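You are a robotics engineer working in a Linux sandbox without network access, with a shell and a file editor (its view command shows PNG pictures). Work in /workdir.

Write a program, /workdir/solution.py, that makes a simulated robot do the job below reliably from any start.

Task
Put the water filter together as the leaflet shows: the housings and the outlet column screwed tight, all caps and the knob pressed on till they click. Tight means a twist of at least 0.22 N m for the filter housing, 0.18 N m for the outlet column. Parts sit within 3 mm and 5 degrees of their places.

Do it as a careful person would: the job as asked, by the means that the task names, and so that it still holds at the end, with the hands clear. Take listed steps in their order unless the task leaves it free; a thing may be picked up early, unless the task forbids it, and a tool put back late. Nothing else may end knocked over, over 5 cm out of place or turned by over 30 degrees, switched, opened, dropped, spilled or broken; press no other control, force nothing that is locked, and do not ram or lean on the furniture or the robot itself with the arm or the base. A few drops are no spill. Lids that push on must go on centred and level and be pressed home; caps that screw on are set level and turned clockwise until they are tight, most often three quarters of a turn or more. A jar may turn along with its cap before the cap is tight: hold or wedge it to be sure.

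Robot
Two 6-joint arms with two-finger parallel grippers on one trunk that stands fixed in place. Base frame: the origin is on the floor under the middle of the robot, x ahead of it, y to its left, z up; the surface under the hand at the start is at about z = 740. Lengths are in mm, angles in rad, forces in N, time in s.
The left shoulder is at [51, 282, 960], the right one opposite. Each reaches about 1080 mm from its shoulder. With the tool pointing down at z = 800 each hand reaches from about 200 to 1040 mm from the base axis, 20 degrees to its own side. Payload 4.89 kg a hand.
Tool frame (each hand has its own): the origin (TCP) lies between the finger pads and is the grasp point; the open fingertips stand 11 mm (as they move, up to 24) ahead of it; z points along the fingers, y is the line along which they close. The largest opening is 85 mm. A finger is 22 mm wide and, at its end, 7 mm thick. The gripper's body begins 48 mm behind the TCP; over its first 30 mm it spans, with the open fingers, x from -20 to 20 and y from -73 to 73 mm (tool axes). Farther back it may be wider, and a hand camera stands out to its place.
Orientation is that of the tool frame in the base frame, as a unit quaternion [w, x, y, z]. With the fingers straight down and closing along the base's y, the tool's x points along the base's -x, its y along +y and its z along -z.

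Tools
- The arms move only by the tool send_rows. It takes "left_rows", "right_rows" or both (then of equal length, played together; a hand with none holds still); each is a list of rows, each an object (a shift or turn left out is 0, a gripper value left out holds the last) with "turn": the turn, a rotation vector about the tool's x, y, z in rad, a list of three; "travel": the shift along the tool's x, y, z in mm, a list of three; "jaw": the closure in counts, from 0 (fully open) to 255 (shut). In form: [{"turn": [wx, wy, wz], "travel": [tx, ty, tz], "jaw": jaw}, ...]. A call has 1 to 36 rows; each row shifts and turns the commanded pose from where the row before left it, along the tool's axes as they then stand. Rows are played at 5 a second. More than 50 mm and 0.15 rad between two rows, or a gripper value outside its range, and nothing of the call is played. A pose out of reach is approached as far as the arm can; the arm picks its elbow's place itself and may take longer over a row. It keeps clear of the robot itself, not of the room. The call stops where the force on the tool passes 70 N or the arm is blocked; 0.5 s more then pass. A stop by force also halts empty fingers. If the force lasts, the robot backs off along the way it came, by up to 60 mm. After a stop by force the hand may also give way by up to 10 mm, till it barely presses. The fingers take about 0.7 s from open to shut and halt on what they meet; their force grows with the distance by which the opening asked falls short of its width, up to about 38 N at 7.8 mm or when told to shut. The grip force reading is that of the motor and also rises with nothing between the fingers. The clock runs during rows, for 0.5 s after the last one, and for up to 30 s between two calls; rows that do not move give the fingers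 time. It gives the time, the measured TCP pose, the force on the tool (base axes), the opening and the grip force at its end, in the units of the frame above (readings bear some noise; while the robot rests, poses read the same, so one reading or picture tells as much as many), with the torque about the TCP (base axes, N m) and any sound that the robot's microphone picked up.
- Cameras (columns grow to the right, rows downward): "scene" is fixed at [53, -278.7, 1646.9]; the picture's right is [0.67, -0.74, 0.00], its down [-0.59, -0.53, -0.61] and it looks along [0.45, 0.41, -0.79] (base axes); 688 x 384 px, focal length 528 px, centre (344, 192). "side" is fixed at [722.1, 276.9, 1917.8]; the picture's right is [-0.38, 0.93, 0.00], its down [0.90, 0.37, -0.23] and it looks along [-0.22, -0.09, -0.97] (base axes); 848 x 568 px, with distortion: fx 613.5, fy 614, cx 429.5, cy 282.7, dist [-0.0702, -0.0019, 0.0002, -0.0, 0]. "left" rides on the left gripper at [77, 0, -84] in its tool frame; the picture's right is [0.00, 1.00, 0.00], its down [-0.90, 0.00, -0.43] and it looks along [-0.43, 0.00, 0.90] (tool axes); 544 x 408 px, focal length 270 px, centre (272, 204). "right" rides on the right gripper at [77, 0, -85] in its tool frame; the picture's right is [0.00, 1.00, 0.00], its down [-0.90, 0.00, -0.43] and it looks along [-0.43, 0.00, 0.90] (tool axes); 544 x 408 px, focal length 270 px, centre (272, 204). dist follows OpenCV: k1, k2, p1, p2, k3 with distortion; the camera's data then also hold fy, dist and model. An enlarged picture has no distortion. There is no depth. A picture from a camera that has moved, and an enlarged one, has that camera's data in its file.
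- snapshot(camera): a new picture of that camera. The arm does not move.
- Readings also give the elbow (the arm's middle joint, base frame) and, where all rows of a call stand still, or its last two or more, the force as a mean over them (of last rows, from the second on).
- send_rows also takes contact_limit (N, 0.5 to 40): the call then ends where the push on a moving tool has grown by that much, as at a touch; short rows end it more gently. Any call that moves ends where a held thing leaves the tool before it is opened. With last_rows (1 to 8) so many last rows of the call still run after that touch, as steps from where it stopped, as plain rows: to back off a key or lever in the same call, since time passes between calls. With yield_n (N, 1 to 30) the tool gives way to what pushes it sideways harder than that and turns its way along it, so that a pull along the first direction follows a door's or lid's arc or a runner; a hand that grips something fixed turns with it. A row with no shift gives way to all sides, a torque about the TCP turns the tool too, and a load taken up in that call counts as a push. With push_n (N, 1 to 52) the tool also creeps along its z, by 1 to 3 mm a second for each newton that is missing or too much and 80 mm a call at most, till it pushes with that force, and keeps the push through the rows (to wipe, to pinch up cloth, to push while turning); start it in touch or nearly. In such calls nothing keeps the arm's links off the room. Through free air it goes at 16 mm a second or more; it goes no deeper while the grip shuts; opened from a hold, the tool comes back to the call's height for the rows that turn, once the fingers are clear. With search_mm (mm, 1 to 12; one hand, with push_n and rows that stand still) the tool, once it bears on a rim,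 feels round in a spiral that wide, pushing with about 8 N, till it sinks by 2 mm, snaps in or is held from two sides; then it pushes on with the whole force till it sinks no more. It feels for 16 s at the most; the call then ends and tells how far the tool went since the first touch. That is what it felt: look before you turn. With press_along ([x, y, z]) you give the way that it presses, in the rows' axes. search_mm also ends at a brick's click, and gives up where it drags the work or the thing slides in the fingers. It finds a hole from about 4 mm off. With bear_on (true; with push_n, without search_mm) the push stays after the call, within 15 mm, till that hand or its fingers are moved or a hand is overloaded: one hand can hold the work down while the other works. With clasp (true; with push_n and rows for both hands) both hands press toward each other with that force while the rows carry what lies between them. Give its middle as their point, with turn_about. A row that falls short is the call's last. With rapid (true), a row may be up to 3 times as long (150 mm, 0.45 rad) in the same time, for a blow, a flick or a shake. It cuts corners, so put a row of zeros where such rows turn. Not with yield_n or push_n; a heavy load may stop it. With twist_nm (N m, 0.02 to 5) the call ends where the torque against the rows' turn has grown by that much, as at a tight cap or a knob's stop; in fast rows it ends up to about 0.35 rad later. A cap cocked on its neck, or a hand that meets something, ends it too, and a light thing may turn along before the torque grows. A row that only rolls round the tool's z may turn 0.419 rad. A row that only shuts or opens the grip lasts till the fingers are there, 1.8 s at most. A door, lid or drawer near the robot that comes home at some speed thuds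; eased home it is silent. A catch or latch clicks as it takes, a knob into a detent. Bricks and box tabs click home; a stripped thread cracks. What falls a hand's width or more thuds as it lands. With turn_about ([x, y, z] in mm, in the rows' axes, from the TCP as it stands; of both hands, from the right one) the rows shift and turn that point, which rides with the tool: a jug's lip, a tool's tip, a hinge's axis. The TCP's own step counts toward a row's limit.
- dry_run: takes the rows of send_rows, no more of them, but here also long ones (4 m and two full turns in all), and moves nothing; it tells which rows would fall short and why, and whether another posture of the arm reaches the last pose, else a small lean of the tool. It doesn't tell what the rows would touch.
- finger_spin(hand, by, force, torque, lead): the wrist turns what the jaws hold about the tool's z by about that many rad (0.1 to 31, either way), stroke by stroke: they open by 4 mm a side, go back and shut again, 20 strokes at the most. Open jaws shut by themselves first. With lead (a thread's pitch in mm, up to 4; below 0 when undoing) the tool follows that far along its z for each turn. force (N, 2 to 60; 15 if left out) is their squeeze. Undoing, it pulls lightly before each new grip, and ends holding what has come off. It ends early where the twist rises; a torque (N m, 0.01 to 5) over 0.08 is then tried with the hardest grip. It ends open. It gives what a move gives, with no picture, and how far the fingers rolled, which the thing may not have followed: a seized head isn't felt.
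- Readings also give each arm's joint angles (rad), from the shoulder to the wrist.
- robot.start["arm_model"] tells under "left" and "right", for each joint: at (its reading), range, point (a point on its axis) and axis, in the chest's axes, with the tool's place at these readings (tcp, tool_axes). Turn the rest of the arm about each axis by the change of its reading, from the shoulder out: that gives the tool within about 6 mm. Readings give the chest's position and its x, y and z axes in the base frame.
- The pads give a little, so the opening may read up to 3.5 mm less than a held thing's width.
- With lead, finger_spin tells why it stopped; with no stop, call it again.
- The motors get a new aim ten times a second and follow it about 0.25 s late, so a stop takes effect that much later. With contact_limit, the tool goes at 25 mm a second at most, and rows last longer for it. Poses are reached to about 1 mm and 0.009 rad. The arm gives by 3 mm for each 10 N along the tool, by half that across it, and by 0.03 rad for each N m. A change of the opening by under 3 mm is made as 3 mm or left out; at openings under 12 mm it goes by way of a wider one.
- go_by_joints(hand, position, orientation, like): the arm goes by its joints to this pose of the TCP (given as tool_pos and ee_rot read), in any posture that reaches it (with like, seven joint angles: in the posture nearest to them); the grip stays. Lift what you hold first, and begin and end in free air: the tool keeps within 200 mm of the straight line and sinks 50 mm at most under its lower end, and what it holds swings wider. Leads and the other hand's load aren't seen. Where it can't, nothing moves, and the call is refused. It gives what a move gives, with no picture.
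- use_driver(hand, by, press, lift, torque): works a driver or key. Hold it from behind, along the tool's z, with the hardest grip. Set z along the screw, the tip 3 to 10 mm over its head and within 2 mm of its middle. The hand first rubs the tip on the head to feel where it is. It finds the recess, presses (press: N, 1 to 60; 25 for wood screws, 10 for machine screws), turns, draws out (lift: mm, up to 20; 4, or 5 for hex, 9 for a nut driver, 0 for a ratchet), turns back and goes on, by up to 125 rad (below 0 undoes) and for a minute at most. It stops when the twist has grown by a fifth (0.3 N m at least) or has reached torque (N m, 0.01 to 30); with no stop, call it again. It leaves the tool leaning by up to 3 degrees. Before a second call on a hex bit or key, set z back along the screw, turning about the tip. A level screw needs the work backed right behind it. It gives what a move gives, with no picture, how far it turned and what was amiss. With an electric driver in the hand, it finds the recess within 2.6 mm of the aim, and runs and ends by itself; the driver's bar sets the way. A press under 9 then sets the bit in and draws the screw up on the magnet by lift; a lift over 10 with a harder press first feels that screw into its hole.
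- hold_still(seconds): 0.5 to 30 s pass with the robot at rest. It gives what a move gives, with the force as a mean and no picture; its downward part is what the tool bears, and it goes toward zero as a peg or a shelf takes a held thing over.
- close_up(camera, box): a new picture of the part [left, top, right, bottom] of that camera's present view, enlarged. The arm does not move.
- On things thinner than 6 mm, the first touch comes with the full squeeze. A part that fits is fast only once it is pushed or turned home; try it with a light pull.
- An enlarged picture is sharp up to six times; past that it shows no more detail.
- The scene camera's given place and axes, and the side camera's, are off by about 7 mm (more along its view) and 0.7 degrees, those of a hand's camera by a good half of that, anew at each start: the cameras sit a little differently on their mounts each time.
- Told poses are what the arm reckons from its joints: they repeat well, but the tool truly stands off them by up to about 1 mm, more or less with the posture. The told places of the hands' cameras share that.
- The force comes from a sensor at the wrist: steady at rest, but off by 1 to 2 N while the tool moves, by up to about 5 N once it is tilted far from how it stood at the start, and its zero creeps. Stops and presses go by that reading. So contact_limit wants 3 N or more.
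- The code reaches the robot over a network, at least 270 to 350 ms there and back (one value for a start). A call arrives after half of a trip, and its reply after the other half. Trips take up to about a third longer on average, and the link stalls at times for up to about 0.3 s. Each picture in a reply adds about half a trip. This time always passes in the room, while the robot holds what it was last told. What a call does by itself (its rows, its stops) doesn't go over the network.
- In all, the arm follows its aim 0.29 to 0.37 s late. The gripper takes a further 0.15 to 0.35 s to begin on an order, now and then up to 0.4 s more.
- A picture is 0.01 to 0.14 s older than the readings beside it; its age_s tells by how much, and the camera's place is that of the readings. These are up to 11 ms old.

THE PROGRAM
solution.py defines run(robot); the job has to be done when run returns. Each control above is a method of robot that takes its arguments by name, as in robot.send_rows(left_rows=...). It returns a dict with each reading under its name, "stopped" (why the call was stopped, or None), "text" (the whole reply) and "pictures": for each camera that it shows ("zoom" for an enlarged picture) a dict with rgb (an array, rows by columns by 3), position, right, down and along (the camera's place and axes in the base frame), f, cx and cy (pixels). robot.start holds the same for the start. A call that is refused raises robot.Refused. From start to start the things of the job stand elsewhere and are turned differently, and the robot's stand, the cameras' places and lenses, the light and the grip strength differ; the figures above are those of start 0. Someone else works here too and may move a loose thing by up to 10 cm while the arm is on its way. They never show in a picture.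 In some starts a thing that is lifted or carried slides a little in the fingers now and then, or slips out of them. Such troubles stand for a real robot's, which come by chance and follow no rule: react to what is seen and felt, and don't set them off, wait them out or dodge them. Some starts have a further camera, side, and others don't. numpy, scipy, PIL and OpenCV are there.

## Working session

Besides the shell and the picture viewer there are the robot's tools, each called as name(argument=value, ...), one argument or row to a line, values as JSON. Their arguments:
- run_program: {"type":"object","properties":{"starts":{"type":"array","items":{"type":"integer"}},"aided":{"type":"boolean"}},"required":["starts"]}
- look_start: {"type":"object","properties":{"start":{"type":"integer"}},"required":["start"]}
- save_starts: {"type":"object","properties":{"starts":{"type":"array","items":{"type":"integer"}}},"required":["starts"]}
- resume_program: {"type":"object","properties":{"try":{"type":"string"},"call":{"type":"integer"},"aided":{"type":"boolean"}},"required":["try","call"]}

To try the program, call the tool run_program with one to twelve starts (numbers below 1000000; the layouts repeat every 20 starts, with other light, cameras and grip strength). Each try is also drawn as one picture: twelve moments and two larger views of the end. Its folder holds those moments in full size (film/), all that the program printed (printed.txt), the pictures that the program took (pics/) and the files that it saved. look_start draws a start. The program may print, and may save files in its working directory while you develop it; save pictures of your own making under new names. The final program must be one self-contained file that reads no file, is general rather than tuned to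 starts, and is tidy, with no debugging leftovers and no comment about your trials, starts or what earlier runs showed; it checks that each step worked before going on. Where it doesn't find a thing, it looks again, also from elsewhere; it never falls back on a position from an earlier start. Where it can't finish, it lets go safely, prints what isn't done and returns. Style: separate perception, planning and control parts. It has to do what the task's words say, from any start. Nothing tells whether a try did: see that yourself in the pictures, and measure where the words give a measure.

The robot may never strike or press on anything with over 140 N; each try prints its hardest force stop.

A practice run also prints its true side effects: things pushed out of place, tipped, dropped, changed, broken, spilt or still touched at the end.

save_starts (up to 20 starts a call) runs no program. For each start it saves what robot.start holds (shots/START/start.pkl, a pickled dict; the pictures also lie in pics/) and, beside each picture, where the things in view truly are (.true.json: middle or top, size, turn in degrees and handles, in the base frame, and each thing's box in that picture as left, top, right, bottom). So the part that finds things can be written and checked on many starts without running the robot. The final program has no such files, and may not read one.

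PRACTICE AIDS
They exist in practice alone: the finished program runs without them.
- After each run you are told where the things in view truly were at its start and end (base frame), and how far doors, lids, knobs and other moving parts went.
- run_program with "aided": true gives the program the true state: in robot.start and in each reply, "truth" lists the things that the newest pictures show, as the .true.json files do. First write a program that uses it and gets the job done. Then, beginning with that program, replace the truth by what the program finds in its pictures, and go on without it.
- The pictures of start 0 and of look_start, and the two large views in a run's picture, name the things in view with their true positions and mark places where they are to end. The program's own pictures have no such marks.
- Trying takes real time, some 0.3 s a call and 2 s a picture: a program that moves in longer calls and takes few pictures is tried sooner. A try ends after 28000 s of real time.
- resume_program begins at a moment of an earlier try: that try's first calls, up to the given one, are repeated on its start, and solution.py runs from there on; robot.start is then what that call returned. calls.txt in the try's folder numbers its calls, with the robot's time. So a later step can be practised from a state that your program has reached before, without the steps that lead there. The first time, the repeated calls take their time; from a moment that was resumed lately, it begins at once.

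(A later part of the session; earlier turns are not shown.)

```bash
cd /workdir && cat dev/log.py | head -60; sed -n 80,120p dev/log.py; cat dev/cases.py; cat dev/state.py | head -70
```

```text
# ---------------- development logging (not part of the final program) ----------------
import pickle, time, traceback
np.set_printoptions(precision=2, suppress=True, linewidth=200)
_LOG = open("log.txt", "w"); _N = [0]; _JOB = [None]; _CLOCK = [0.0]; _CALLS = [0]; _T0 = time.time()
def _log(*a):
    print("c%d t%.0f" % (_CALLS[0], _CLOCK[0]), *a, file=_LOG); _LOG.flush()
def _shot(name, view, pieces, others=()):
    im = view.rgb.copy()
    for u in view.project(view.outline(pieces, others, 8)[0]):
        cv2.circle(im, tuple(np.round(u * 16).astype(int).tolist()), 14, (255, 0, 255), -1, cv2.LINE_AA, 4)
    _N[0] += 1; cv2.imwrite("v%03d_%s.jpg" % (_N[0], name.replace(" ", "_")), im[..., ::-1]); return "v%03d" % _N[0]
def plain(x):
        if isinstance(x, View): return ("View", dict(rgb=x.rgb, position=x.told.p, right=x.told.R[:, 0], down=x.told.R[:, 1], along=x.told.R[:, 2], f=x.f, cx=x.centre[0] + .5, cy=x.centre[1] + .5), x.hand, plain(x.told.inverse() @ x.pose), plain(x.hand_pieces))
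        if isinstance(x, Kind): return ("Kind", x.name)
        if isinstance(x, (Pose, Round, Block, Part)): return (type(x).__name__, {k: plain(v) for k, v in x.__dict__.items()})
        if isinstance(x, list): return [plain(y) for y in x]
        if isinstance(x, dict): return ("dict", [(plain(k), plain(v)) for k, v in x.items()])
        return x
def unplain(x):
    if isinstance(x, list): return [unplain(y) for y in x]
    if isinstance(x, tuple) and x and isinstance(x[0], str):
        if x[0] == "Kind": return next(k for k in KINDS if k.name == x[1])
        if x[0] == "dict": return {unplain(k): unplain(v) for k, v in x[1]}
        if x[0] in ("Pose", "Round", "Block", "Part"): return globals()[x[0]](**{k: unplain(v) for k, v in x[1].items()})
    return x
def _keep(name, *data):
    pickle.dump([plain(d) for d in data], open(name + ".pkl", "wb"))
_ALL = open("all.txt", "w"); _STATE = None
class _Robot:
    def __init__(s, r): s.r = r; s.start = r.start; s.Refused = r.Refused
    def __getattr__(s, name):
        def call(**kw):
            _CALLS[0] += 1; rep = getattr(s.r, name)(**kw); _CLOCK[0] = rep.get("clock", _CLOCK[0])
            ex = {k: str(v)[:160] for k, v in rep.items() if not k.startswith(("left_", "right_", "chest", "stopped in")) and "joints allow" not in k and k not in ("text", "pictures", "clock", "truth", "arm_model", "stops so far") and v is not None}
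            if "changed by as much" in ex.get("stopped", ""): ex["stopped"] = "touch"
            h = kw.get("hand") or kw.get("camera") or ("left" if "left_rows" in kw else "right")
            if name not in ("snapshot", "close_up"):
                print("c%d t%.1f real %.0f" % (_CALLS[0], _CLOCK[0], time.time() - _T0), name, h, len(kw.get(h + "_rows", [])), {k: v for k, v in kw.items() if "rows" not in k and k != "press_along"}, "aim", _JOB[0].arms[h].aim.p, "at", rep.get(h + "_tool_pos"), "F", rep.get(h + "_ft_force"), "T", rep.get(h + "_wrist_torque"), "open", rep.get(h + "_opening"), rep.get(h + "_grasp_force"), ex, file=_ALL); _ALL.flush()
            if name not in ("snapshot", "close_up") and (ex or "push_n" in kw):
                _log("     ", name, {k: v for k, v in kw.items() if "rows" not in k and k != "press_along"}, ex, rep.get(h + "_tool_pos"), "F", rep.get(h + "_ft_force"), "open", rep.get(h + "_opening"))
            return rep
        return call
def _wrap(owner, name, after):
    get = (lambda: owner[name]) if isinstance(owner, dict) else (lambda: getattr(owner, name))
    f = get()
    def g(*a, **k):
        r = f(*a, **k); after(r, *a, **k); return r
    owner.__setitem__(name, g) if isinstance(owner, dict) else setattr(owner, name, g)
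_ang = lambda T: "%.0f/%.0f" % (math.degrees(wrap(yaw_of(T.R[:, 1]) - math.pi / 2)), math.degrees(math.asin(T.R[2, 0])))
def _a_part(r, part, views, reach, others, freely=False):
    if reach == 10.0:
        n = _shot("part_" + part.kind.name, views[0], placed(part.kind.model, r.pose), others); _keep(n, part, views, reach, list(others))
        _log("   sight", n, r.pose.p, "d", r.pose.p - part.pose.p, "dyaw %.1f" % math.degrees(turn_of(r.pose.R @ part.pose.R.T)[2]), "sup %.2f scale %.3f" % (r.support, r.scale))
def _a_held(r, view, tool, kind, hold):
    n = _shot("held_" + kind.name, view, placed(kind.model, tool @ r.pose)); _keep(n, view, tool, kind, hold)
    _log("   held ", n, "d", r.pose.p - hold.p, "turn", np.degrees(turn_of(r.pose.R @ hold.R.T)), "sup %.2f scale %.3f" % (r.support, r.scale))
def _a_guide(r, view, base, stack, guide, others):
    n = _shot("guide", view, placed(stack, r[0].pose), others); _keep(n, view, base, stack, guide, others)
    _log("   inspect", n, len(s.views), _brief(r), "rest", _brief(at_rest(r)))
_wrap(Search, "made_out", _a_best)
def _a_socket(r, view, part): _keep("socket%d_%d" % (_CALLS[0], r), view, part)
_wrap(globals(), "shows_socket", _a_socket)
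def _a_survey(r, s):
    sc = s.scene; _keep("scene", sc.table, sc.leaflets, sc.base, sc.relief.heights, sc.loose, {h: (a.correction.p, a.correction.R) for h, a in s.arms.items()}, s.tone)
_wrap(Job, "survey", _a_survey)
_wrap(Job, "__init__", lambda r, s, robot: _JOB.__setitem__(0, s))
_do, _survey = Job.do, Job.survey
def _do_logged(s, step):
    sc, index = s.scene, [(q.kind, q.x) for q in leaflet_steps()].index((step.kind, step.x))
    if _STATE and index < len(sc.fitted): return
    _keep("state%02d" % index, dict(call=_CALLS[0], table=sc.table, leaflets=sc.leaflets, base=sc.base, heights=sc.relief.heights.astype(np.uint8), rail=sc.rail, loose=sc.loose, fitted=sc.fitted,
        corr={h: a.correction for h, a in s.arms.items()}, tone=s.tone, busy=s.busy, last=s.last_seen))
    _log("==== STEP", index, step.kind.name, "real %.0f" % (time.time() - _T0), "cpu %.0f" % time.process_time(), "rss %d" % (__import__("resource").getrusage(0).ru_maxrss // 1024))
    _do(s, step)
def _survey_or_state(s):
    if not _STATE: return _survey(s)
    import base64, zlib
    d = unplain(pickle.loads(zlib.decompress(base64.b64decode(_STATE)))[0]); _CALLS[0] = d["call"]
    s.scene = Scene(d["table"], d["leaflets"], d["base"], d["heights"].astype(np.float32)); s.scene.rail, s.scene.loose, s.scene.fitted = d["rail"], d["loose"], d["fitted"]
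    s.planner, s.tone, s.busy, s.last_seen = Planner(s.scene, s.kinematics), d["tone"], d["busy"], d["last"]
    for h, a in s.arms.items(): a.correction = d["corr"][h]
Job.do, Job.survey = _do_logged, _survey_or_state
_print = print; _SETBACKS = [10]
def print(*a, **k):
    if "file" not in k:
        _log("PRINT", *a); _SETBACKS[0] -= 1
        if _SETBACKS[0] == -1 and "Trying" in a[0]: raise NoWay("DEV: too many setbacks")
    _print(*a, **k)
_run = run
def run(robot):
    try: _run(_Robot(robot))
    except Exception: _log(traceback.format_exc()); raise
    _print("calls", _CALLS[0], "clock", _CLOCK[0], "real %.0f" % (time.time() - _T0))
"""dev/cases.py RUN:STEP:CLOCK:ACTION ... -> dev/state.py with saved states picked by the clock at resuming"""
import sys, base64, zlib
out = "_CASES = {\n"
for a in sys.argv[1:]:
    run, step, clock, action = a.split(":")
    out += "  %s: (%r, %s, %r),\n" % (clock, base64.b64encode(zlib.compress(open(f"/workdir/runs/{run}/state{int(step):02d}.pkl", "rb").read())).decode(), step, action)
out += '''}
_run2 = run
def run(robot):
    global _STATE
    near = [c for c in _CASES if abs(c - robot.start["clock"]) < 5]
    if near:
        _STATE, index, action = _CASES[near[0]]
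        plain_do = Job.do
        def do(s, step):
            if len(s.scene.fitted) == index == [(q.kind, q.x) for q in leaflet_steps()].index((step.kind, step.x)) and action != "-":
                arm = s.arms[s.busy]; part = min(s.scene.loose_of(step.kind), key=lambda p: p.middle[1]); s.scene.loose.remove(part)
                arm.grasp = Planner.holds(part, (0.0,))[0][1]; arm.heard = "snappop"
                result = getattr(s, action)(arm, step); _print("result", result, arm.heard); s.last_seen[step.kind] = seat_pose(s.scene.base, step, 0).p
                if not result: plain_do(s, step)
                raise NoWay("DEV: case done")
            plain_do(s, step)
        Job.do = do
    _run2(robot)
'''
open("/workdir/dev/state.py", "w").write(out)
_CASES = {
  185: ('eJzt3Qtc0/X+x3GuKmp5Q4+Y4qpjYZqp8bA8R7afWd5Q5JCmYV4GGw7EgTBUvCSCCtpOWi6ztLz8K628Z0XWNjLt1NHMTqZperx2Qe3g3czbf1fcYJMNcBvyej58yL77/i7fz37v/bb9tv2WE/SKKsjPZIRGHSRLTlRpRmgi1EGJ0tRUTXSf2Rp1sEqakCo3/H0iNS1xrGaasVchTU3SqFsos8alZ3calZiWIe80LitVlSzNyJBma9QNR2XIE9OUmaqMLMPyFhjmNU2pUddVysyTLNBE+83S9PJP0ORr4jQR0f7RgbM0iobqYJkqO11unCUg6XHNnAJzb6Dav4cmJiam/w0D03/RfipNwpxeLf91b+SR7x/JFGb2Ph/fZvwswVyKWNAYutUBUpWhpti0TLlp1P7pGkUDxd3GFSsa2662pWFBDx9oPU22LFcYP+KRsAHjYs0L6jzbvCD/OEdzRgfONs3bt+djKweduFEi6XLaL/HYsgy9n4WlLbH2+zlxw6REYlxX1myN4Z/hZq+XKpcmpcpVmcbtoahjKEBRz/nwTcuZP0R4oO2bncP/L9k8/GUy0/AVbRThxtlFzmdX5J/Yv3ndXOEvX6W81zo9VTjwwfgFSwbMNc/+4K1qn9KsyZcdtp6UHB9S5H8q8iV9J+2+Vp9tPyR58cvdF589+E/J9EdG/Lb3eomkUHtfYVrYDMmQgpnPHt1xqPQ2kn4/fnPHbSdtane5VtNfQe5urR9dvRAa9+Fc82yiqUWu15pgGat17M+YaymzXU+X7S+tNaFcrXLDhg5KkBoCWuGw18zY89HAxbnCuYNn7+8zfbxl+PkuDHvTdpVuyq5P9TPfGBQw49sSyY2knJ6XTvwZlWdu6zda+v3WFaac7tBfd2zmkuAjp/rpuq1KXSVKb6O7bh9Pw5DrKuTJYxSGaJZb7cAc/4GqAMOKm6sDsrrY3oGnOroDP+G3NtDZvQIAAAAAAAAAAAAAAAAAAAAAAAAAAAAAAAAAAAAAAAAAAAAAAAAAAAAAAAAAAAAAAAAAAAAAAAAAAAAAAAAAAAAAAAAAAAAAAAAAAAAAAAAAAAAAAAAAAAAAUKF6jtxyMlcXUs/hJLenCvg8xxlxFqvKTUHmYMuLmSN0tRSZg6d5M3OErnYic/A0MgdPqyhz9tFxnKeKpiBzsOVW5qqbt4uHV5A5eBqZq0WWmanVaq8Og7DdWWRK5SSLsl3Llt3MnFdDZxsEQlfjyWwyVyZ0SrvMeTN09jEgczWcJXO5ZnZdvpO5MtzOjovXkTmPkNlnzi50Pps5d0PnQuZcOJCMakLmyJynkTky52muZE6tJnOoPrfMnNJ0vdrnMudm5Cp9fMXbdd6hTJlTOs/cpNLM5TpbhAfYx6CSCSJzPsKaOUcHS+zCmOsbmfMoL1Z8J7tV5uwfdWtf5rxY8B0t3po5B+9E2D/qlntnzIO8ljmidxvEy+xDZ9tn97ZY+XdjPchbkSNzt4Mlc9ZsKe06ne8CPcybkSNz1c4aOgu7Puc9HlZhPlxIkLOGs0lKV+vNwu9MxszJnOXKJnTeGFupihNV0cQuLNDZam9fWfBhZA6eRubgaV7KHAAAAAAAAAAAAAD4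AFEpb48EFeratWsPi96uizXr2rWqq6+mz2yKyFwNYopcaYhi410mMzNcsuSwEiu3/XB6VUInEhG6GsSYOdOO62aMlC6aZM/9dVfL9yFEZVVyOfAYm8zJbL6IleuQ9TQPZZrqSn4/VWb3XcNKho7M1TjlM2cN00KHrKdSKr1gVLnMlfl+K5mrJcKdZM4mXa5ye91krjYKDXeeOXcjt8zttZO5Wqd+/dDSzMWaM6ckc7idfCFzk8hcbVLfeebUNSlz5VJX2cXgtrtzMudH5moIX8lcNZwkh8TVED6QOZld5qrw5heRqxl8LXNVeZffLnIE0GdVd+bi3R+CTeaq+MES25DxQOuz7DLX2xv7OT+7TxNUV108ufNdjjLn2fchbD89V12R4yWsL/OFzFWzcoeHRd4eEeyROXgamYOnkTl4GpmDh/EaAp5G5uBpZA6eRubgadWeOe//0DR583F3eua8PRg4UJ2ZM37z1fuZ8yNyPq46Mmf7bWsfyJwfmfNp1fLYSubghurInNqOtyuCryNz8DRHn013M3NqVzJnd2KnW3Te7nrhfdWQuTJnCnO8nltNY9tT+a8aoqa4xXdwXMxcmcg5zpzMfhq7ZDnvwR2pypmbVJbD1ZTNnO0XH8hcLVPVzJWLnMPQKCeROViROXhalTLn8JzWjtZSPnM2370mc7VMVTLnMHIyy0n87dbicuaqcIoc1BRVyJzjU/c7yZzNOdhNJ4lwmLkqnZYJNUVlj8/JnHKQufiyPyJhlzkXXvbiTlLJzDmPnDVzsTYrKZc5pdPMVdsJS+C7KvF+6y0C5yxztj+YY2rYZE5pm0UyVwu4nznXfgisfObsn/Xd7K3wVS/uMB7JXNlfD5PZZu62nAsMvsvdzzLFusxmJfF2P1pnath23wydzNPlwwvczJzrkSufObsnfba/uXnzak9XD2+oKHMLqyVz8WVSF1/lXxlGzXXrzNn9qqEbP2Bd5seDe9v9CLFhlfW9Vi98gLPMlf/t1spnrkdvR3s/1FZOM1dO5TMH2Cj/2FruwIZRD/d5uzL4KgeZK/8qU1aJyJE5OFE2c46YM2ScxHqpq7OgETlUyCZzPRw/L+vqNm/XBB9nzFxo6C12XWQO1ay+mcPw1LdVdo76pRctF7xWAgAAAAAAAAAAAAAAAAAAAAAAAAAAAAAAAAAAAAAAAAAAAAAAAAAAAAAAAAAAAAAAAAAAAAAAAAAAAAAAAAAAAAAAAAAAAAAAAAAAAAAAAAAAAAAAAAAAAAAAAAAAAAAAAAAAAAAAAAAAAAAAAAAAAAAAAAAAAAAAAAAAAAAAAAAAAAAAAAAAAAAAAAAAAAAAAAAAAAAAAAAAAAAAAAAAAAAAAAAAAAAAAIBa6pUXQs0XNCpNwmyNOihDmpyqGaFR1JmmiVDUUzRQ3B3tN0ujaJyvidNERPtHBxoaLef0arlmVfe2F2YlCua5W1v+igTjchRtFOHG2UXOZ39/3urRAd2zhQ6FoyWfhI01zz463zz7gw7miw6cbZqzr9+8c38MmhUruX9+45LrN0r01kosbYm131nF128YlUiMa8qarTH8kxrqDk5NS8uUGwqPUAfFSjNUmmnGS2OTlTLDbRJt+lNXkZaVmawcozHeTOnGqSus8uTTe98J3zlVSGv983sTv84R/rF9y964kAIXqhzw/htrowoHixNGrd2oebJYcnZM4eF5K47px8kDhi78fLj4oqU92tyvv2yuSr+y25m1vTKDdQVC7wfXx0p1lirVwZmJaRmGEYeo62QmSlOlGZoFhhX1qjfxR9WVXzSHJYai4oy3hWKRsaTXFYsVSwyNNyuscHxIw3+s+vZ5IeHStJ7tNLOEg8MyRNpAVypseHB3yw8Khor/XXxk668vHZR80HDH3s7SU/q1xYcaXfmtv7jQ0v7a3K+/YKnw4IH/Sruda6xL/+zxAnWL4dYKFWsU64wFiYZ//dCg5EOVLuhcwZqmxx/IFZ4YfN/JUZI8oU8zaer5YFcKOvvVmJHa4ibiy10WLs77oUSya/vQ+T+HbNb36vOmJrB1P/F3lvaf5n69JYj6t+Zu+mze8ePa8yv8gq9E9itb0Kuh28OTcn4sX5C6aaZcljxOrlSJEg2JzUiWjZFrXKoxt3tB95/Hq4SMbltyTkRPEjY1+P3auftcuvOZnJZEbui4OyI8L6rOyhbTxuZ21EUGvvzTg+F5Wmt/h5IZoavT/cWqDaZ+sfa/Oca2zt/SX6bGbroWeUfb/+qgxsaG0hLSlO5WWGf5qTN5E1VCi57xl0a2zhWenLRnl9+9rlRoHWFWQNiEK23natXqD76YdkmkW3z/p4O+aDs36g/L7uPtbTmFq7JTdF+eKzT2izttMbXFl+x3L9YKi5L2LPnr5WMOKmyUITfsVdwt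sPuuhLse6KAS0urrvvt84DThZP/GB2UidzZh0wN7508/mx+VcvxjUfzdXcVtfxRfTD+bX7oJk4bEJm050l13rEuhsV8X39bUFvs53oQRewqzB2lPOigwKFMuTXWtqqN5f/npqchsoevi+GW7hsmEwKGZfTe+405VrxxpN2B7jForPaTdtHxfH/HRyeKw0EHqKOtef+rFPgVjxvbVXS4w9et+7t/X2BbfcLzZdPNONdn26sHyVaW0NgTFpZq+mL6uw1DDI93K1VflHcRpwjrJ7xEpS12pyTrmgpi6Q79/d0NU0VXpcwM+bi9efjnu1+/e3aC1jnl1i3OFxYt66AJK5MZ+3axHzxrb4uuOa0oc3ODZ7JC9ValJ8ffILg/1yBb+N2z00j1ts4TcVTnx3Za5s51SXl454Wzf1VH+O9bePXLtGW1Is7kKQ7s0fU9HXmiy/4Uw8Y/jNxn7o/ZfOG9sO9uBqKM2TPgm8TsH6bsrLUuVKleJJkozFfIM12K44H8pgacMmyx53aoBs38dKvzx7I0hESvcKS/t16eKN8fN0iZfurRpiLiF7tyB0F3auFlR1uGv29C32dSNncUJT5n6xblFpraz8sKPbkttmnX0FuUlpqVmjVO6Vt6/E+7aNH1cnjAj9NmMhgsfKboenh3fs50r5V2zJGpfQUT2wBfmaN8+WOejpoNH6CZe3Hh4X/6cqPOW/rPTwrJWi5S6K2/UNfaL2w4ytcVnHCcyYGB2/5fHOto51s9IzpRniNKT013cL368rd3D/TKnC/Ufa9Ky84rYolby4ateTHBnx99TvL9Dy3ELoh7442yTdq16ip9pVTj4cuqC0mSOTM1qOHT/AF2fmeeM/TpDaca22Mmm+zb9wuKen3zr4N6W5+q97beVhR836jBNOFBwcbJUPbRobfvOXyWMdCeOn6QMGr5rTX5Ue5k8Z9+EP7QPD3zm3u1r8rXW7RmllK1IHzZc3Hl5trE/Knycqa275nh7RT7RUbb6sSrVtLTT6z8vOZIjPC1IW2Ud6FVUsu6xKwul7tSkW3R++RNTZ2hHHHg/sWBbF13cgcU7z0yZEfWnZcx1rowK6dAlQadotcbYL+540dQWX3Vc05DH52RGqHc6yGDDDLlKmqw0xDBRmu5aCp+vJ846snqmMFOecX5+m8SipY12hsz+qzvV5QU3vUcfM1zbdOaS5i0lN6L8ui19fUvM8CjrPv+9COlznd9trXsnztSvDeloajt7dP578T6F7K5fHGyxIle3WOzITrF/P5klXC1uduPY7keK+v3tT8V4l/Ya1nvGotF7xte9Z4N2wIyEt9a/JtLlXhs70tAu3Sn+vjug8YqPAnSx35n6xc3k1xsZ2s5qytghymmwzcFew/WaYoLjz/6mmSHsrPPh98Ev9RROZmaf2+jSdrJuh5lBbwjHP8/RprW+fI8+rJPu8cyk5w98nlP6fEP/wD2HW07vrFssNfWLH69rajt7vnHpmSNHktY52tEHjVWmJbiWvrlfdz5dvHymUG/38KuH4+KKtrWOmX6vS1VZt8TVmd2bd94q1z76ceN79r3gL15Z97l+HbfKo6xbYnO0X4l+Qwfx+oAmxn5dYV9T29nD1+WHZv/51oUfHFQVnJlueABzrazXW59N0J2ZLNy/fkfD+7PHFIkV8dv82rhSVrslE38ZMqtE/032yC7PNPlSsqhe2Mbg/N7ib81tvbW/y5SWob99L9ZpSnb/a2RBL/GnYZIoUZNeuiuON9bWyEMn5olvPpGSG15n10lKVqnkMuMRlNIiQ5KVpodoV/ce5ltZVmR/3EJwee+xvod1O9kv4bTevt8Zm+3XR3LafJ3lMElQYlpGhkbhbzpOkipPUlV8DOTgnPb16j3ZTFDnBRUrmzcWHt75VH74U01dqCbkb+GTLxhu9jk9838c9Z8kSWHOxuZzPxwm6TI3rHhHcZJ+x4XpOVpD/7JPX8vtNfd5yWcL9o95bOQw/ZYTI755+8Xn9YGHm8V9cXOzGY+CZCSPUbgw5q2bEz9cuap10dLTQ0WvFYmK2gc8mr1vVIOiisf8wa5vPhx2rUSyY/7CtTdenSFZdmHiT40LFknE6yd/tvvEDP3rEyIn5hnGNPqnfzbMeWOyJOW+rOhG2Yv0+ydI/BtPnKIfntbqh+xrNmOWmwYepEpTys23e4o4wM/PEMDm6oCkSM2cAvMYAhVhMTEx/Y05Nf0X7WdYQK+goreORpniqViXIjPMZ7jm3bvFpmuMy02JMS3L0pXjv7PMxKKQlJsTW0aSkJWZrTENwthKlWaqTOMy7HYfMl3n/FYd/O7eQ+sj8oTs5yJ+Ofn0FOE/q8O+fGX7HMF86FFqWYe00/8DbdNunQ==',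 1, 'let_go'),
  173.4: ('eJzt3Qtc0/X+x3GuKmp5Q4+Y4qpjYZqp8bA8R7afWd5Q5JCmYV4GGw7EgTBUvCSCCtpOWi6ztLz8K628Z0XWNjLt1NHMTqZperx2Qe3g3czbf1fcYJMNcBvyej58yL77/i7fz37v/bb9tv2WE/SKKsjPZIRGHSRLTlRpRmgi1EGJ0tRUTXSf2Rp1sEqakCo3/H0iNS1xrGaasVchTU3SqFsos8alZ3calZiWIe80LitVlSzNyJBma9QNR2XIE9OUmaqMLMPyFhjmNU2pUddVysyTLNBE+83S9PJP0ORr4jQR0f7RgbM0iobqYJkqO11unCUg6XHNnAJzb6Dav4cmJiam/w0D03/RfipNwpxeLf91b+SR7x/JFGb2Ph/fZvwswVyKWNAYutUBUpWhpti0TLlp1P7pGkUDxd3GFSsa2662pWFBDx9oPU22LFcYP+KRsAHjYs0L6jzbvCD/OEdzRgfONs3bt+djKweduFEi6XLaL/HYsgy9n4WlLbH2+zlxw6REYlxX1myN4Z/hZq+XKpcmpcpVmcbtoahjKEBRz/nwTcuZP0R4oO2bncP/L9k8/GUy0/AVbRThxtlFzmdX5J/Yv3ndXOEvX6W81zo9VTjwwfgFSwbMNc/+4K1qn9KsyZcdtp6UHB9S5H8q8iV9J+2+Vp9tPyR58cvdF589+E/J9EdG/Lb3eomkUHtfYVrYDMmQgpnPHt1xqPQ2kn4/fnPHbSdtane5VtNfQe5urR9dvRAa9+Fc82yiqUWu15pgGat17M+YaymzXU+X7S+tNaFcrXLDhg5KkBoCWuGw18zY89HAxbnCuYNn7+8zfbxl+PkuDHvTdpVuyq5P9TPfGBQw49sSyY2knJ6XTvwZlWdu6zda+v3WFaac7tBfd2zmkuAjp/rpuq1KXSVKb6O7bh9Pw5DrKuTJYxSGaJZb7cAc/4GqAMOKm6sDsrrY3oGnOroDP+G3NtDZvQIAAAAAAAAAAAAAAAAAAAAAAAAAAAAAAAAAAAAAAAAAAAAAAAAAAAAAAAAAAAAAAAAAAAAAAAAAAAAAAAAAAAAAAAAAAAAAAAAAAAAAAAAAAAAAAAAAAAAAUKF6jtxyMlcXUs/hJLenCvg8xxlxFqvKTUHmYMuLmSN0tRSZg6d5M3OErnYic/A0MgdPqyhz9tFxnKeKpiBzsOVW5qqbt4uHV5A5eBqZq0WWmanVaq8Og7DdWWRK5SSLsl3Llt3MnFdDZxsEQlfjyWwyVyZ0SrvMeTN09jEgczWcJXO5ZnZdvpO5MtzOjovXkTmPkNlnzi50Pps5d0PnQuZcOJCMakLmyJynkTky52muZE6tJnOoPrfMnNJ0vdrnMudm5Cp9fMXbdd6hTJlTOs/cpNLM5TpbhAfYx6CSCSJzPsKaOUcHS+zCmOsbmfMoL1Z8J7tV5uwfdWtf5rxY8B0t3po5B+9E2D/qlntnzIO8ljmidxvEy+xDZ9tn97ZY+XdjPchbkSNzt4Mlc9ZsKe06ne8CPcybkSNz1c4aOgu7Puc9HlZhPlxIkLOGs0lKV+vNwu9MxszJnOXKJnTeGFupihNV0cQuLNDZam9fWfBhZA6eRubgaV7KHAAAAAAAAAAAAAD4AFEpb48EFeratWsPi96uizXr2rWqq6+mz2yKyFwNYopcaYhi410mMzNcsuSwEiu3/XB6VUInEhG6GsSYOdOO62aMlC6aZM/9dVfL9yFEZVVyOfAYm8zJbL6IleuQ9TQPZZrqSn4/VWb3XcNKho7M1TjlM2cN00KHrKdSKr1gVLnMlfl+K5mrJcKdZM4mXa5ye91krjYKDXeeOXcjt8zttZO5Wqd+/dDSzMWaM6ckc7idfCFzk8hcbVLfeebUNSlz5VJX2cXgtrtzMudH5moIX8lcNZwkh8TVED6QOZld5qrw5heRqxl8LXNVeZffLnIE0GdVd+bi3R+CTeaq+MES25DxQOuz7DLX2xv7OT+7TxNUV108ufNdjjLn2fchbD89V12R4yWsL/OFzFWzcoeHRd4eEeyROXgamYOnkTl4GpmDh/EaAp5G5uBpZA6eRubgadWeOe//0DR583F3eua8PRg4UJ2ZM37z1fuZ8yNyPq46Mmf7bWsfyJwfmfNp1fLYSubghurInNqOtyuCryNz8DRHn013M3NqVzJnd2KnW3Te7nrhfdWQuTJnCnO8nltNY9tT+a8aoqa4xXdwXMxcmcg5zpzMfhq7ZDnvwR2pypmbVJbD1ZTNnO0XH8hcLVPVzJWLnMPQKCeROViROXhalTLn8JzWjtZSPnM2370mc7VMVTLnMHIyy0n87dbicuaqcIoc1BRVyJzjU/c7yZzNOdhNJ4lwmLkqnZYJNUVlj8/JnHKQufiyPyJhlz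kXXvbiTlLJzDmPnDVzsTYrKZc5pdPMVdsJS+C7KvF+6y0C5yxztj+YY2rYZE5pm0UyVwu4nznXfgisfObsn/Xd7K3wVS/uMB7JXNlfD5PZZu62nAsMvsvdzzLFusxmJfF2P1pnath23wydzNPlwwvczJzrkSufObsnfba/uXnzak9XD2+oKHMLqyVz8WVSF1/lXxlGzXXrzNn9qqEbP2Bd5seDe9v9CLFhlfW9Vi98gLPMlf/t1spnrkdvR3s/1FZOM1dO5TMH2Cj/2FruwIZRD/d5uzL4KgeZK/8qU1aJyJE5OFE2c46YM2ScxHqpq7OgETlUyCZzPRw/L+vqNm/XBB9nzFxo6C12XWQO1ay+mcPw1LdVdo76pRctF7xWAgAAAAAAAAAAAAAAAAAAAAAAAAAAAAAAAAAAAAAAAAAAAAAAAAAAAAAAAAAAAAAAAAAAAAAAAAAAAAAAAAAAAAAAAAAAAAAAAAAAAAAAAAAAAAAAAAAAAAAAAAAAAAAAAAAAAAAAAAAAAAAAAAAAAAAAAAAAAAAAAAAAAAAAAAAAAAAAAAAAAAAAAAAAAAAAAAAAAAAAAAAAAAAAAAAAAAAAAAAAAAAAAIBa6pUXQs0XNCpNwmyNOihDmpyqGaFR1JmmiVDUUzRQ3B3tN0ujaJyvidNERPtHBxoaLef0arlmVfe2F2YlCua5W1v+igTjchRtFOHG2UXOZ39/3urRAd2zhQ6FoyWfhI01zz463zz7gw7miw6cbZqzr9+8c38MmhUruX9+45LrN0r01kosbYm131nF128YlUiMa8qarTH8kxrqDk5NS8uUGwqPUAfFSjNUmmnGS2OTlTLDbRJt+lNXkZaVmawcozHeTOnGqSus8uTTe98J3zlVSGv983sTv84R/rF9y964kAIXqhzw/htrowoHixNGrd2oebJYcnZM4eF5K47px8kDhi78fLj4oqU92tyvv2yuSr+y25m1vTKDdQVC7wfXx0p1lirVwZmJaRmGEYeo62QmSlOlGZoFhhX1qjfxR9WVXzSHJYai4oy3hWKRsaTXFYsVSwyNNyuscHxIw3+s+vZ5IeHStJ7tNLOEg8MyRNpAVypseHB3yw8Khor/XXxk668vHZR80HDH3s7SU/q1xYcaXfmtv7jQ0v7a3K+/YKnw4IH/Sruda6xL/+zxAnWL4dYKFWsU64wFiYZ//dCg5EOVLuhcwZqmxx/IFZ4YfN/JUZI8oU8zaer5YFcKOvvVmJHa4ibiy10WLs77oUSya/vQ+T+HbNb36vOmJrB1P/F3lvaf5n69JYj6t+Zu+mze8ePa8yv8gq9E9itb0Kuh28OTcn4sX5C6aaZcljxOrlSJEg2JzUiWjZFrXKoxt3tB95/Hq4SMbltyTkRPEjY1+P3auftcuvOZnJZEbui4OyI8L6rOyhbTxuZ21EUGvvzTg+F5Wmt/h5IZoavT/cWqDaZ+sfa/Oca2zt/SX6bGbroWeUfb/+qgxsaG0hLSlO5WWGf5qTN5E1VCi57xl0a2zhWenLRnl9+9rlRoHWFWQNiEK23natXqD76YdkmkW3z/p4O+aDs36g/L7uPtbTmFq7JTdF+eKzT2izttMbXFl+x3L9YKi5L2LPnr5WMOKmyUITfsVdwtsPuuhLse6KAS0urrvvt84DThZP/GB2UidzZh0wN7508/mx+VcvxjUfzdXcVtfxRfTD+bX7oJk4bEJm050l13rEuhsV8X39bUFvs53oQRewqzB2lPOigwKFMuTXWtqqN5f/npqchsoevi+GW7hsmEwKGZfTe+405VrxxpN2B7jForPaTdtHxfH/HRyeKw0EHqKOtef+rFPgVjxvbVXS4w9et+7t/X2BbfcLzZdPNONdn26sHyVaW0NgTFpZq+mL6uw1DDI93K1VflHcRpwjrJ7xEpS12pyTrmgpi6Q79/d0NU0VXpcwM+bi9efjnu1+/e3aC1jnl1i3OFxYt66AJK5MZ+3axHzxrb4uuOa0oc3ODZ7JC9ValJ8ffILg/1yBb+N2z00j1ts4TcVTnx3Za5s51SXl454Wzf1VH+O9bePXLtGW1Is7kKQ7s0fU9HXmiy/4Uw8Y/jNxn7o/ZfOG9sO9uBqKM2TPgm8TsH6bsrLUuVKleJJkozFfIM12K44H8pgacMmyx53aoBs38dKvzx7I0hESvcKS/t16eKN8fN0iZfurRpiLiF7tyB0F3auFlR1uGv29C32dSNncUJT5n6xblFpraz8sKPbkttmnX0FuUlpqVmjVO6Vt6/E+7aNH1cnjAj9NmMhgsfKboenh3fs50r5V2zJGpfQUT2wBfmaN8+WOejpoNH6CZe3Hh4X/6cqPOW/rPTwrJWi5S6K2/UNfaL2w4ytcVnHCcyYGB2/5fHOto51s9IzpRniN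KT013cL368rd3D/TKnC/Ufa9Ky84rYolby4ateTHBnx99TvL9Dy3ELoh7442yTdq16ip9pVTj4cuqC0mSOTM1qOHT/AF2fmeeM/TpDaca22Mmm+zb9wuKen3zr4N6W5+q97beVhR836jBNOFBwcbJUPbRobfvOXyWMdCeOn6QMGr5rTX5Ue5k8Z9+EP7QPD3zm3u1r8rXW7RmllK1IHzZc3Hl5trE/Knycqa275nh7RT7RUbb6sSrVtLTT6z8vOZIjPC1IW2Ud6FVUsu6xKwul7tSkW3R++RNTZ2hHHHg/sWBbF13cgcU7z0yZEfWnZcx1rowK6dAlQadotcbYL+540dQWX3Vc05DH52RGqHc6yGDDDLlKmqw0xDBRmu5aCp+vJ846snqmMFOecX5+m8SipY12hsz+qzvV5QU3vUcfM1zbdOaS5i0lN6L8ui19fUvM8CjrPv+9COlznd9trXsnztSvDeloajt7dP578T6F7K5fHGyxIle3WOzITrF/P5klXC1uduPY7keK+v3tT8V4l/Ya1nvGotF7xte9Z4N2wIyEt9a/JtLlXhs70tAu3Sn+vjug8YqPAnSx35n6xc3k1xsZ2s5qytghymmwzcFew/WaYoLjz/6mmSHsrPPh98Ev9RROZmaf2+jSdrJuh5lBbwjHP8/RprW+fI8+rJPu8cyk5w98nlP6fEP/wD2HW07vrFssNfWLH69rajt7vnHpmSNHktY52tEHjVWmJbiWvrlfdz5dvHymUG/38KuH4+KKtrWOmX6vS1VZt8TVmd2bd94q1z76ceN79r3gL15Z97l+HbfKo6xbYnO0X4l+Qwfx+oAmxn5dYV9T29nD1+WHZv/51oUfHFQVnJlueABzrazXW59N0J2ZLNy/fkfD+7PHFIkV8dv82rhSVrslE38ZMqtE/032yC7PNPlSsqhe2Mbg/N7ib81tvbW/y5SWob99L9ZpSnb/a2RBL/GnYZIoUZNeuiuON9bWyEMn5olvPpGSG15n10lKVqnkMuMRlNIiQ5KVpodoV/ce5ltZVmR/3EJwee+xvod1O9kv4bTevt8Zm+3XR3LafJ3lMElQYlpGhkbhbzpOkipPUlV8DOTgnPb16j3ZTFDnBRUrmzcWHt75VH74U01dqCbkb+GTLxhu9jk9838c9Z8kSWHOxuZzPxwm6TI3rHhHcZJ+x4XpOVpD/7JPX8vtNfd5yWcL9o95bOQw/ZYTI755+8Xn9YGHm8V9cXOzGY+CZCSPUbgw5q2bEz9cuap10dLTQ0WvFYmK2gc8mr1vVIOiisf8wa5vPhx2rUSyY/7CtTdenSFZdmHiT40LFknE6yd/tvvEDP3rEyIn5hnGNPqnfzbMeWOyJOW+rOhG2Yv0+ydI/BtPnKIfntbqh+xrNmOWmwYepEpTys23e4o4wM/PEMDm6oCkSM2cAvMYAhVhMTEx/Y05Nf0X7WdYQK+goreORpniqViXIjPMZ7jm3bvFpmuMy02JMS3L0pXjv7PMxKKQlJsTW0aSkJWZrTENwthKlWaqTOMy7HYfMl3n/FYd/O7eQ+sj8oTs5yJ+Ofn0FOE/q8O+fGX7HMF86FFqWYe00/8DbdNunQ==', 1, 'let_go'),
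< truncated lines 125-128 >
...j7y6/7osJ0TRm5evGfUqzbLyk5OV0lFh6i841Spmn1003fTUrUxIu/k0jpSz11ckZ6omaC3vRrSjFdusIqH56qqX9pdZLQYXuhfEzEC8LEtGTff/rOc6LKFucyV12LGWr4PEH74cl1uxTPJyj3nw2+oHhqf8ejmW+HykdZ2jvN/cbbkgvGTT8tHf3wGJl81T/kXV+/PtRgqVLnlx6XnCbO+B6df3qcMkmZpl8qXlHvgKv5sTlH2p9QiEUNM/0u1MtNJeWpV6jzxcYbFVa44I0WW5fcM0v4/wEHT/5aMF34zuuZxq/4OFPhY8/113euF2J46oMJVy+fvqDYN3vheO1n/6uQHdvzyKp9k+XfW9oh5n7jRUuFP8SeGK1u0ly+7fkHE3odmWytUP2eeqOpoJP/udHnqu54pQt6e5iQUzhYK3w5YWb+/TE5wuIGK9Z+6+1MQXta6MJ+OXef4ZWNfo8cXf6jIm51/WlH8n8yXj+/69sWfe4zWNuWfuNNS0Gahl80a5v1WfjYzHf2Nz8eJLcrSPn4ctW/2xy7syBdk3RVfOJklUYbHCcmNi0xfoJK71SNF5rd8h1wdprw7dRGI59pny3svtJ2tG87Z3Y+686zvuvj2cHa1eHDD3d58H3lUMNXr41/t5F2daG1v1eP1nG9r8jl+SGPm/rlv736kKltsNv5rDVumT336SW7TzuosbFYWmyyxtUKew4q+DWvfpKwoVHfA2sME4Tvu53pcfYRZyq07EiKjW39/Is6bCps1LPvR4Exw+TXZyqafNBhU7i1gh0ZEQGBSyLk43+R+g2p7fuY2gbreLsKm/U94h8wxNGt2ChNJa4qrhb48/6LfcIuzxRmG/q+pflOKywdcGrHzYdduQkvfbX2wI3tcwrXdtMvips+0nD95NpredvnFBe45sDKJq+pnzYMGyD1ywePk9ryMgp8Z0ffT5OHn3VQoG+6SpnkXFV78wvuXVqULkxSNfWbk/i80OwfW3/os8KVqurtOvDFlT1Lw7dcyY/pZLgV/tnaa73EdnEwP1jYMHSNrpvhq/g3Tf2FXeZIbXkZwZy29q+Ls/3+c2dVE1t6yWRO1aTYEHh75GMZwoi/XM7bditFuKZ49+25r7tS07nzy7YkPdu3cMPGsKPTstrIT14Ifvn28L7Ft9STO72bfWrsKX9iu9Rv2PeZ1C5rZxsz+1r9wyeOOLilGiRnaJNU2uCpynS1Ks25m2zEyqlLwkLTha2XD5xalScXbuqS0lcWuFLe+RfWBL+mkxf2z4pqb+zX2VB/5dfn+i6UF5e3p+O1JWHD5fKGaVK/fEYnqV1WeS1WbjvfubGjtSQwLTFdlRackpji5E42Yrb20ZSnXxJSl4+/3nJlTNH21J2npjj1R4p1bgezlr1y5Nrfwpv06b84vv04+ZYnT035/PrfiuM4cfvJ+4LqD5G/3EjqNzyR/5OpbbjleCc789juJv2e2esgjtHOxvH1BZ+ldfufGcL4Hut3NX92bNG4AO+Hn4x1paajTa+/P+/YmPDoX4aeaPtFL4P/lHWn/Q+NKbxhmfPN6CkX524eK2/cYJipX/7hSKlt+N1xTQ/4hce2mv11VWp6oN5HrTqczhaWjLgQO+vc2KJeB2aE7BnnTE3XLHPKGxqQvj6wf+HlLZ8f/iErTt5sie7BokP9wq1z7vmvKfv8DsfKXyyU+g2v7pTahquOa1qoWrr1vVf+7SCD96aptMpEjRjDOGWKcylsGa7JeeibGUID36C8f744uWjR2mWKF//kyi327oSEHy78nF/Y+4FlP6hvNpcfWPBWy19+zg+3LuWbbzbZe7FjJ8OzC/WmfsOuqKamttzL8R7WrrsxqHXuTw5usb87e4tdTXx2euNvtEJyeJfElIjUotNef97Z06XD1+nDJ499OSUjfM2guYnbRnkZthyUtd09JaN4z/q9cWqPpnldDS/k5Zr65T82ldplLfTDB3bPNHY9WZWaVi54L/3QF7OF5XsP7Rv7dUrR9hlnNJtdqunvSe3aTV2XG/74wKAz3dc8bBidcSwta11ucU3tFzfM7mFoY3iqldQv3/Gb1C6rpjPHps4rfMhBTeIdG01yrHPp++jKm7EvvvuCMLrJ/p/zr2uKGqz+XFjmUvpajnzmjTc3Li7cvedK1s432xteyF59tWDj4uL1PfnTd5b+OLe9Ib/TVVO/PFQttcuqKnHvX9t/qN/noCq/9BTxAOZcWfUmbRh/8pNUQR644P2uwnNFRa2GapYFO1PW6DPzw5+LOKY4+I7P5oSXzyr+tODJ5WsMPvLD5rZxjKU/9viljsNXdZTffv78b5sWtpMHL6r/s/+AtoYbjpeMLte+Sg25erico3JcclLGZI1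z5f0rYez0bw7OFM4eXj+8Z5cJQv+ByZM2d3CmvOU//p/X4VPnFa/7L/1k+qI9im/XXHm6TZxg/Pbw8HyxbWxi7N/P1P/15rbThy5qq4jbcq5Dy1+F4rvby7Prf2xTXj/FRXOP2FKJ90T9ExK1WlW86a52SY33JGqkEp1dE81bjC+S2RCcTuWmMGu6bLdw0WjbX5aLjuurxJ+H5rGjalslplvKNy45LU2v9pIeFElSJWgrfsDj6uU2ut/8vIt2DU4+FNLSt2j9l971uuddUlRczaYl/o+ZcjNnne+1j9dHKrwTGu9psa6b8eXsv4w5sCnSGP55SOHvYv+g/cObjroRYwwLbPB+yKJuiplP/Hp00M0YxfjnohNvlOTO9JBHWuIEtRNzfijovhj1e77Cmn2pU+K/CBQ6776et/W8lxO3QIfRi/tfEq9T6D3Mb3HTBMXGfqEBxu1xxuYThUHHH0swTl+8bddBsf/PUW0arBidYXx33Et5Xd+KU9S7cclrUmyG4uLOqXGHS89ZJU3cV5usUZl/7xO7e8tk4gJxv8474Qn9/HnmOfioWwwZMmSgaR2R/ouUiRvo7Tsz208uLR/qjRPHiuN6+wovPW3+iWm7E/tL27J0yVZeDre98LGYPiUXtswkNiM9Sy9NwtRKUqZrzfMSE37LnPAyf603Z916+cOjM4V2+899NCTYdgkSx62Y2NS7/A2MjOzU/fvW2cKsg20e/bRnb2GXMLr1xk3zSzbQsoIZnFXMU/Z9IluIOKHwCVv/vBBWkPXxuI3WDagsZSq7/BfqGdRm', 2, 'let_go'),
  1375: ('eJzt3Q9wU4UdwPG0hD8C8kf5UxVq3aGipzjQKWgkT6qIRLsOJioblrQJvNTwWpMUiyezVKCAQXE86x8Y9tR57oY4x2QCg6KTmwjzuNNjnhOZoCJ4CqIeeGOwlz9N38v/JmnySr6f48Tm5f35tV/SJmnyGoxP1hkNfjNkr9HmqPLIM+SRXmOV1emU7zhcsFj2dvdYK5125e8Jzpqq++T5vsWi1TlL9g6R6ubUzhtVUVXjso+aU+f0OKwul3We7O1b4bJX1Uhuj6tO2eBKZV3/NWVvT8kWuMpK2WJYJJcWVMpN8hR5pKXA0m2RLPb1drd55tXafasUzhorL10SWNrNW2CSy8rKJp9W+P9jMXjkyqWlRcKppg3Xe9zCe/3Pe+vDFxYJgVnGC7Ky2Fto9ShDlde47f6jLqiVxT5iP9+OxQHq3RYpG/pyyGUzX3ujUThRXjX9m/OnBDb008WBDRVMibampdti/7qTehybuuz06SNm8xPfPVX451taDUHBj81tyw1xHTX79lW3WFb+KJ/2Xk67dZbT7nH7viBiD2UAsVfsw/dvYcWdwp6x1+4qLK0OHH6LzX/44nCx2Ld6SezVxy2t+tZ4Yqmw8cjQiROW1Qofr79/5erblwVWvzTe7K9PEzbve/Mrc78XPnbfffVzrR8sn7zx/B37zJsfWjftt+euMt/2jOP2MSePmJcMPmvDgoLHzXcuWXjP/l37Qp8j6/v3b7pi+1eq2ZOe1f+3aO/orBtO/jBoyvJlgdX6PrQt+Vkrg8faduzTArOEfV2Phi8PzVoZMatd+UIbK61KoAkP+4lzG6SztzQI5z/w5XNrDoiBwy9pSuKwPRftWG7Y/rq5YtWh56fuP2IefdOhFun6nuNnBj5unRtc/vDfHvlx0gPjts4Z1Wfop2vGbT1r5KaFd916cMtJ3z84Jd/gYSuH3FO0O2aLSpoRu72joeAOT6Gy48HewrrR6n/AD0X7BzzBsK5b/H8VAAAAAAAAAAAAAAAAAAAAAAAAAAAAAAAAAAAAAAAAAAAAAAAAAAAAAAAAAAAAAAAAAAAAAAAAAAAAAAAAAAAAAAAAAAAAAAAAAAAAAAAAAAAAAAAAAAAAAAAAAAAA6LBeiSRz9dwcOrqozDdHlYiP5pBtNIdsy1VzlJi/ctoc0XUmSZLqAyIWtYQ0Nzdn/cBo7gxls7U3Fx5di6a5rEdHc2cmm685pbbGAM0yKay5bEeXsDltOh27eowV23ec5WHzSFhzmui6VnMZEtpzlofNIzpuLifJBVqjuc5Ec1GjQyfqIs0ZsphgdqfMQ8k119yc2+YiLohRC9F1BXGbk/yXe73NOW4u4oIYfSXRXDJZZnfM/JOouXpfc97cNhd5SXLNpZglzXWy+M213dAFZfnYIhtIFFQSN4WJr0JznczW9jxElOZsweYaowWZBRENZCAomsu9hM21Rxfl+djOFRFBwqDifpjsVWius/mbCz3hqslK/Uysj5TlQwuvoKNBRe0p8VVorrPZNNGFLdNEl7vkkn18jua6ikB0fhGLVDlmO7mcPQ9Bc/mL5JBtNIds63ArJIc0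dTCyTN0wtu061+MjB5KqI9EKCR/Ti5UczeWjzDSXeJMxdtxpc0HHaA7ZRnPoAmgOAAAAAIAznslkmthRGdt5nN+tw5lqzBh/cuWK6ckpjyGFnbe9KCw3v7OJ3BgTak6pyaYltbMlIYW9q5Mjunyhbs5mC39RTFLaouz4zrUvfSW6PBHRXL32Vc5xqF+Y2phac5L6Ba40lyeiNNeofjeHgJZwzWFSbq6e5vJNcazmooUWXRrNaW4paS4f9B40KAPN+bOjOSRDSY7mkE29M9pcSo8T01yeyWxzJpOp44dAc3kmUXPJJ6c0Z6I5JNa7d/z7EB1ozmfMmI4fgiq3wIPLmZ8SepLh5lpoDonooLnwp9BSeco2TElQ+ltC5mXw5zm/VI5B+6RtBpILNUd4ehRorjinzRkk9e+uZGIqmtMzPdzOtUeX2u9CRdI0V1xcnJGNIkM0P8+V56q5TKM5PUvUXBLRmXTf3KBcHw/UMtCc/m/naE5X8qK5XB8ONGgO2aa530pzyIJMN9eS64H8aE7PaA7ZlgfN5fpgECbT9yFacj2QH83p2RndXK4PA1Fl4Hur9iq5Hgi6l2Zzka+1zvVA0D3/t9Y0m9PI9UDQvUzczumsOe496Fy6t3MR75lTH2NHqnfcaYxcFpKBkbjPqnPpNRflfZpiNNeobi4sLe1LDdMeqUQr7e0hw7LUXH1Yc5praZtLOzqa07m0mmuMQnfN8dSX3uSqOfWLWGkuv6TTnPp1qfGbk2gOIWk0F+ONhaPtJavN8WslOpfF5jRp0Vz+SrE5KbZoe1G9R3WwLGl6+1JNcTR3xkvteYg4yUnBc5Zo9hL51v/q5sKWpD8UzelapzWnOSFOxPkmpJjNZeJtmWhO11L73hrvRDihczOp9iKFneVE0jQnqS+nuTNedpqzRdwa2tTNJf6BsGN4HkLXUmwumXPQqfZiC4/OFrO5TLxLDrXpWszm6uM1l9R5D1V7sdkizlU3Xbs0rZPUoUuJeR8io82FnyvR9x24fSnJ5ZeY7z8X3pxX3Vysk7fGOpNrxBk6tY+lkFxeSam5pJJTN+c/EXF7cDmbFnoQv7nQeQ2lRlVz5RODp7QOF/PM6RNDZ7/O2aDQjXjNhZ6VVy5Qn8t1YnJyPRp0KkZzkvr3k8p9zbVLMjmaQ3SRzU3XPq7h+yaqeXTNlKxcjwadCn+v/vKwu5gmf3OaS0gOaVE1Z4p2x8AUvCz0qFs5vSE9/vfIGTTI35wp7AeyYIjhFyaS65Ggd7391M203ViFfdh+CckBAAAAAAAAAAAAAAAAAAAAAAAAAAAAAAAAAAAAAAAAAAAAAAAAAAAAAAAAAAAAAAAAAAAAAAAAAAAAAAAAAAAAAAAAAAAAAAAAAAAAAAAAAAAAAAAAAAAAAAAAAAAAAAAAAAAAAAAAAAAAAAAAAAAAAAAAAAAAAAAAAAAAAAAAAAAAAAAAAAAAAAAAAAAAAAAAAAAAAAAAAAAAAAAAAAAAAAAAAAAAAAAAAPLUk1OHBP5H9siVi2Wv0WV1OOUZsthjvjxS7CX2EftZDItkcUCTPEUeaSmwdFM+KFpaWvTO3sbdQnOVEFh7WPDvEsG3HXG4WOxbvST26oU3j+hv6f2gMH/G8VM/dBMDq89sCqx+aZT1LN0W+9ecZLjFXn5i4pLWl94d/pLz9BFz2yTBj1vblsef+6jZt6e6xbLyx6rM3d1ZU+O2K4N7jeVWl0dWDt9rvM8h2ZQLLIG/7pNqKmXfp6jWd82EE5rn//WFA3ctEqp2XvnIP4vt24a0PjxsZnFSEwaP8FZ3yaGfrK3YcsuS1n0f9bt465PXiqO7r624sW35wbf3rquUL9nqWelfPv7BTf6PxxdoJ/R2d1fVuJQjPsvbw11ldVpd8kplR6W9hpdu+n7AnPfNylBT2j4PPWY5PB67TflEjBSf9k34rLjKe5ZDcto9JVXWWuWq4pqEowcO0LZN+ykXkh79T6a2EcO+aK3a5Qm/uOIrt5qPBi7zfRQayOi2W50dmeUe3c4ivtuBMa44M8aYIuh1DG9vl8Ntd5XUOmrt6fR1k24mEk+l0VcXHSO8L/2M4T3Hbbc55tgl362xy+Ny2Gan01nDJP1MNkAZqLJGSm2usPD0NFd/l93tSHGssBD1NFZfl91jdUjKbV0HfyxoT/DZZxT33KubmapF5SenlKLr6pO0d6a3Sbw9xZo65d/P7HRu5SboZpzq1akm1tUnCb8p088k3rNr6jy++zcPWN2i3dWB0IRK7VB6+kG0baiqGmfdHCmNofT0lerurlXGSucrVJXrYey+RxCU++MuWSyY4XuQwWmf5Un8aIJlXctAy8tGYXk/w4p/bDhq3v/D61O/vXHAtsTT1I8/OGLt6SPmHcuMe2Z9bW9d+PLm95rm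LTAXrNmz6V/r7ea/n71z49fK8ql9Vu0fKlWbnR/0PGT8zYLWcSsv3F49vrr1mrmHtrysLA9O43s8weWYLSZxzG8c3vWMt7j/tsN7Ry+8ubq7sN5atONYr6FJHPOJqU9fd1rZp3fT0UlNkyzmAwXN86aUjmq95MoNVxz5haX109nN532hLH/reNnRBwd6Wq/67pML7t50pXnEoJ9duG6gx/zo2P9s/0J9zHb/gRs9NZI98Hmv7lVoMIivioO9hbOukZcuCRxDN/G8srKyyacV/v9YDMoGSo3C+M9u9D9IIr5aPUpZr9RoeLafyX+Jb7vVRf5tBRcJ12wNv3KjYUvoysEjqaxzz5P9B+H7yGl1ewLHpdxTeUP5JMT8nF656MK1Pe5tEIrf+m6c2TRXsP04oP/Pdy8VAg/fBe9Hx1z7HuH3/aYXLBCe2DFi/8ayCuGdg8KL09ep1j4Vb+0Dxy7//tVTDUK/1Ret2rOiQnhk8B+bjZsfDa1dPSbwLSHmBo6fc9XXu5sahKJjH4rTfucSPnrxqfUDLni8fQM3J9jADU3uT656r0H4Za3julfM1cL4z/+767MBqg1MS7CB5s/edHz+TYNwfGCPxU/ZKoSmPd0vfrxItQExwQaOrrr8xG3K58A7cX3FjasrhK/MO9de9qS3fQOrE2xg3dVjd2851CDM2un6d+9PKoQVdcNPnT68vH0DuxNsoKKX8KvjwxYIhm2/bh77l8nC0vpBM/8wbFn7BvYn2MBrZbv/d/HQBcLAu27Yd6+ygc3ze550jFUdwfcJNjDz7qJDcy9dIDw2eeq3aywWwbV346nn334suAF7sHLrqP8D1dJtng==', 19, 'snap'),
}
_run2 = run
def run(robot):
    global _STATE
    near = [c for c in _CASES if abs(c - robot.start["clock"]) < 5]
    if near:
        _STATE, index, action = _CASES[near[0]]
        plain_do = Job.do
        def do(s, step):
            if len(s.scene.fitted) == index == [(q.kind, q.x) for q in leaflet_steps()].index((step.kind, step.x)) and action != "-":
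                arm = s.arms[s.busy]; part = min(s.scene.loose_of(step.kind), key=lambda p: p.middle[1]); s.scene.loose.remove(part)
                arm.grasp = Planner.holds(part, (0.0,))[0][1]; arm.heard = "snappop"
                result = getattr(s, action)(arm, step); _print("result", result, arm.heard); s.last_seen[step.kind] = seat_pose(s.scene.base, step, 0).p
                if not result: plain_do(s, step)
                raise NoWay("DEV: case done")
            plain_do(s, step)
        Job.do = do
    _run2(robot)
```

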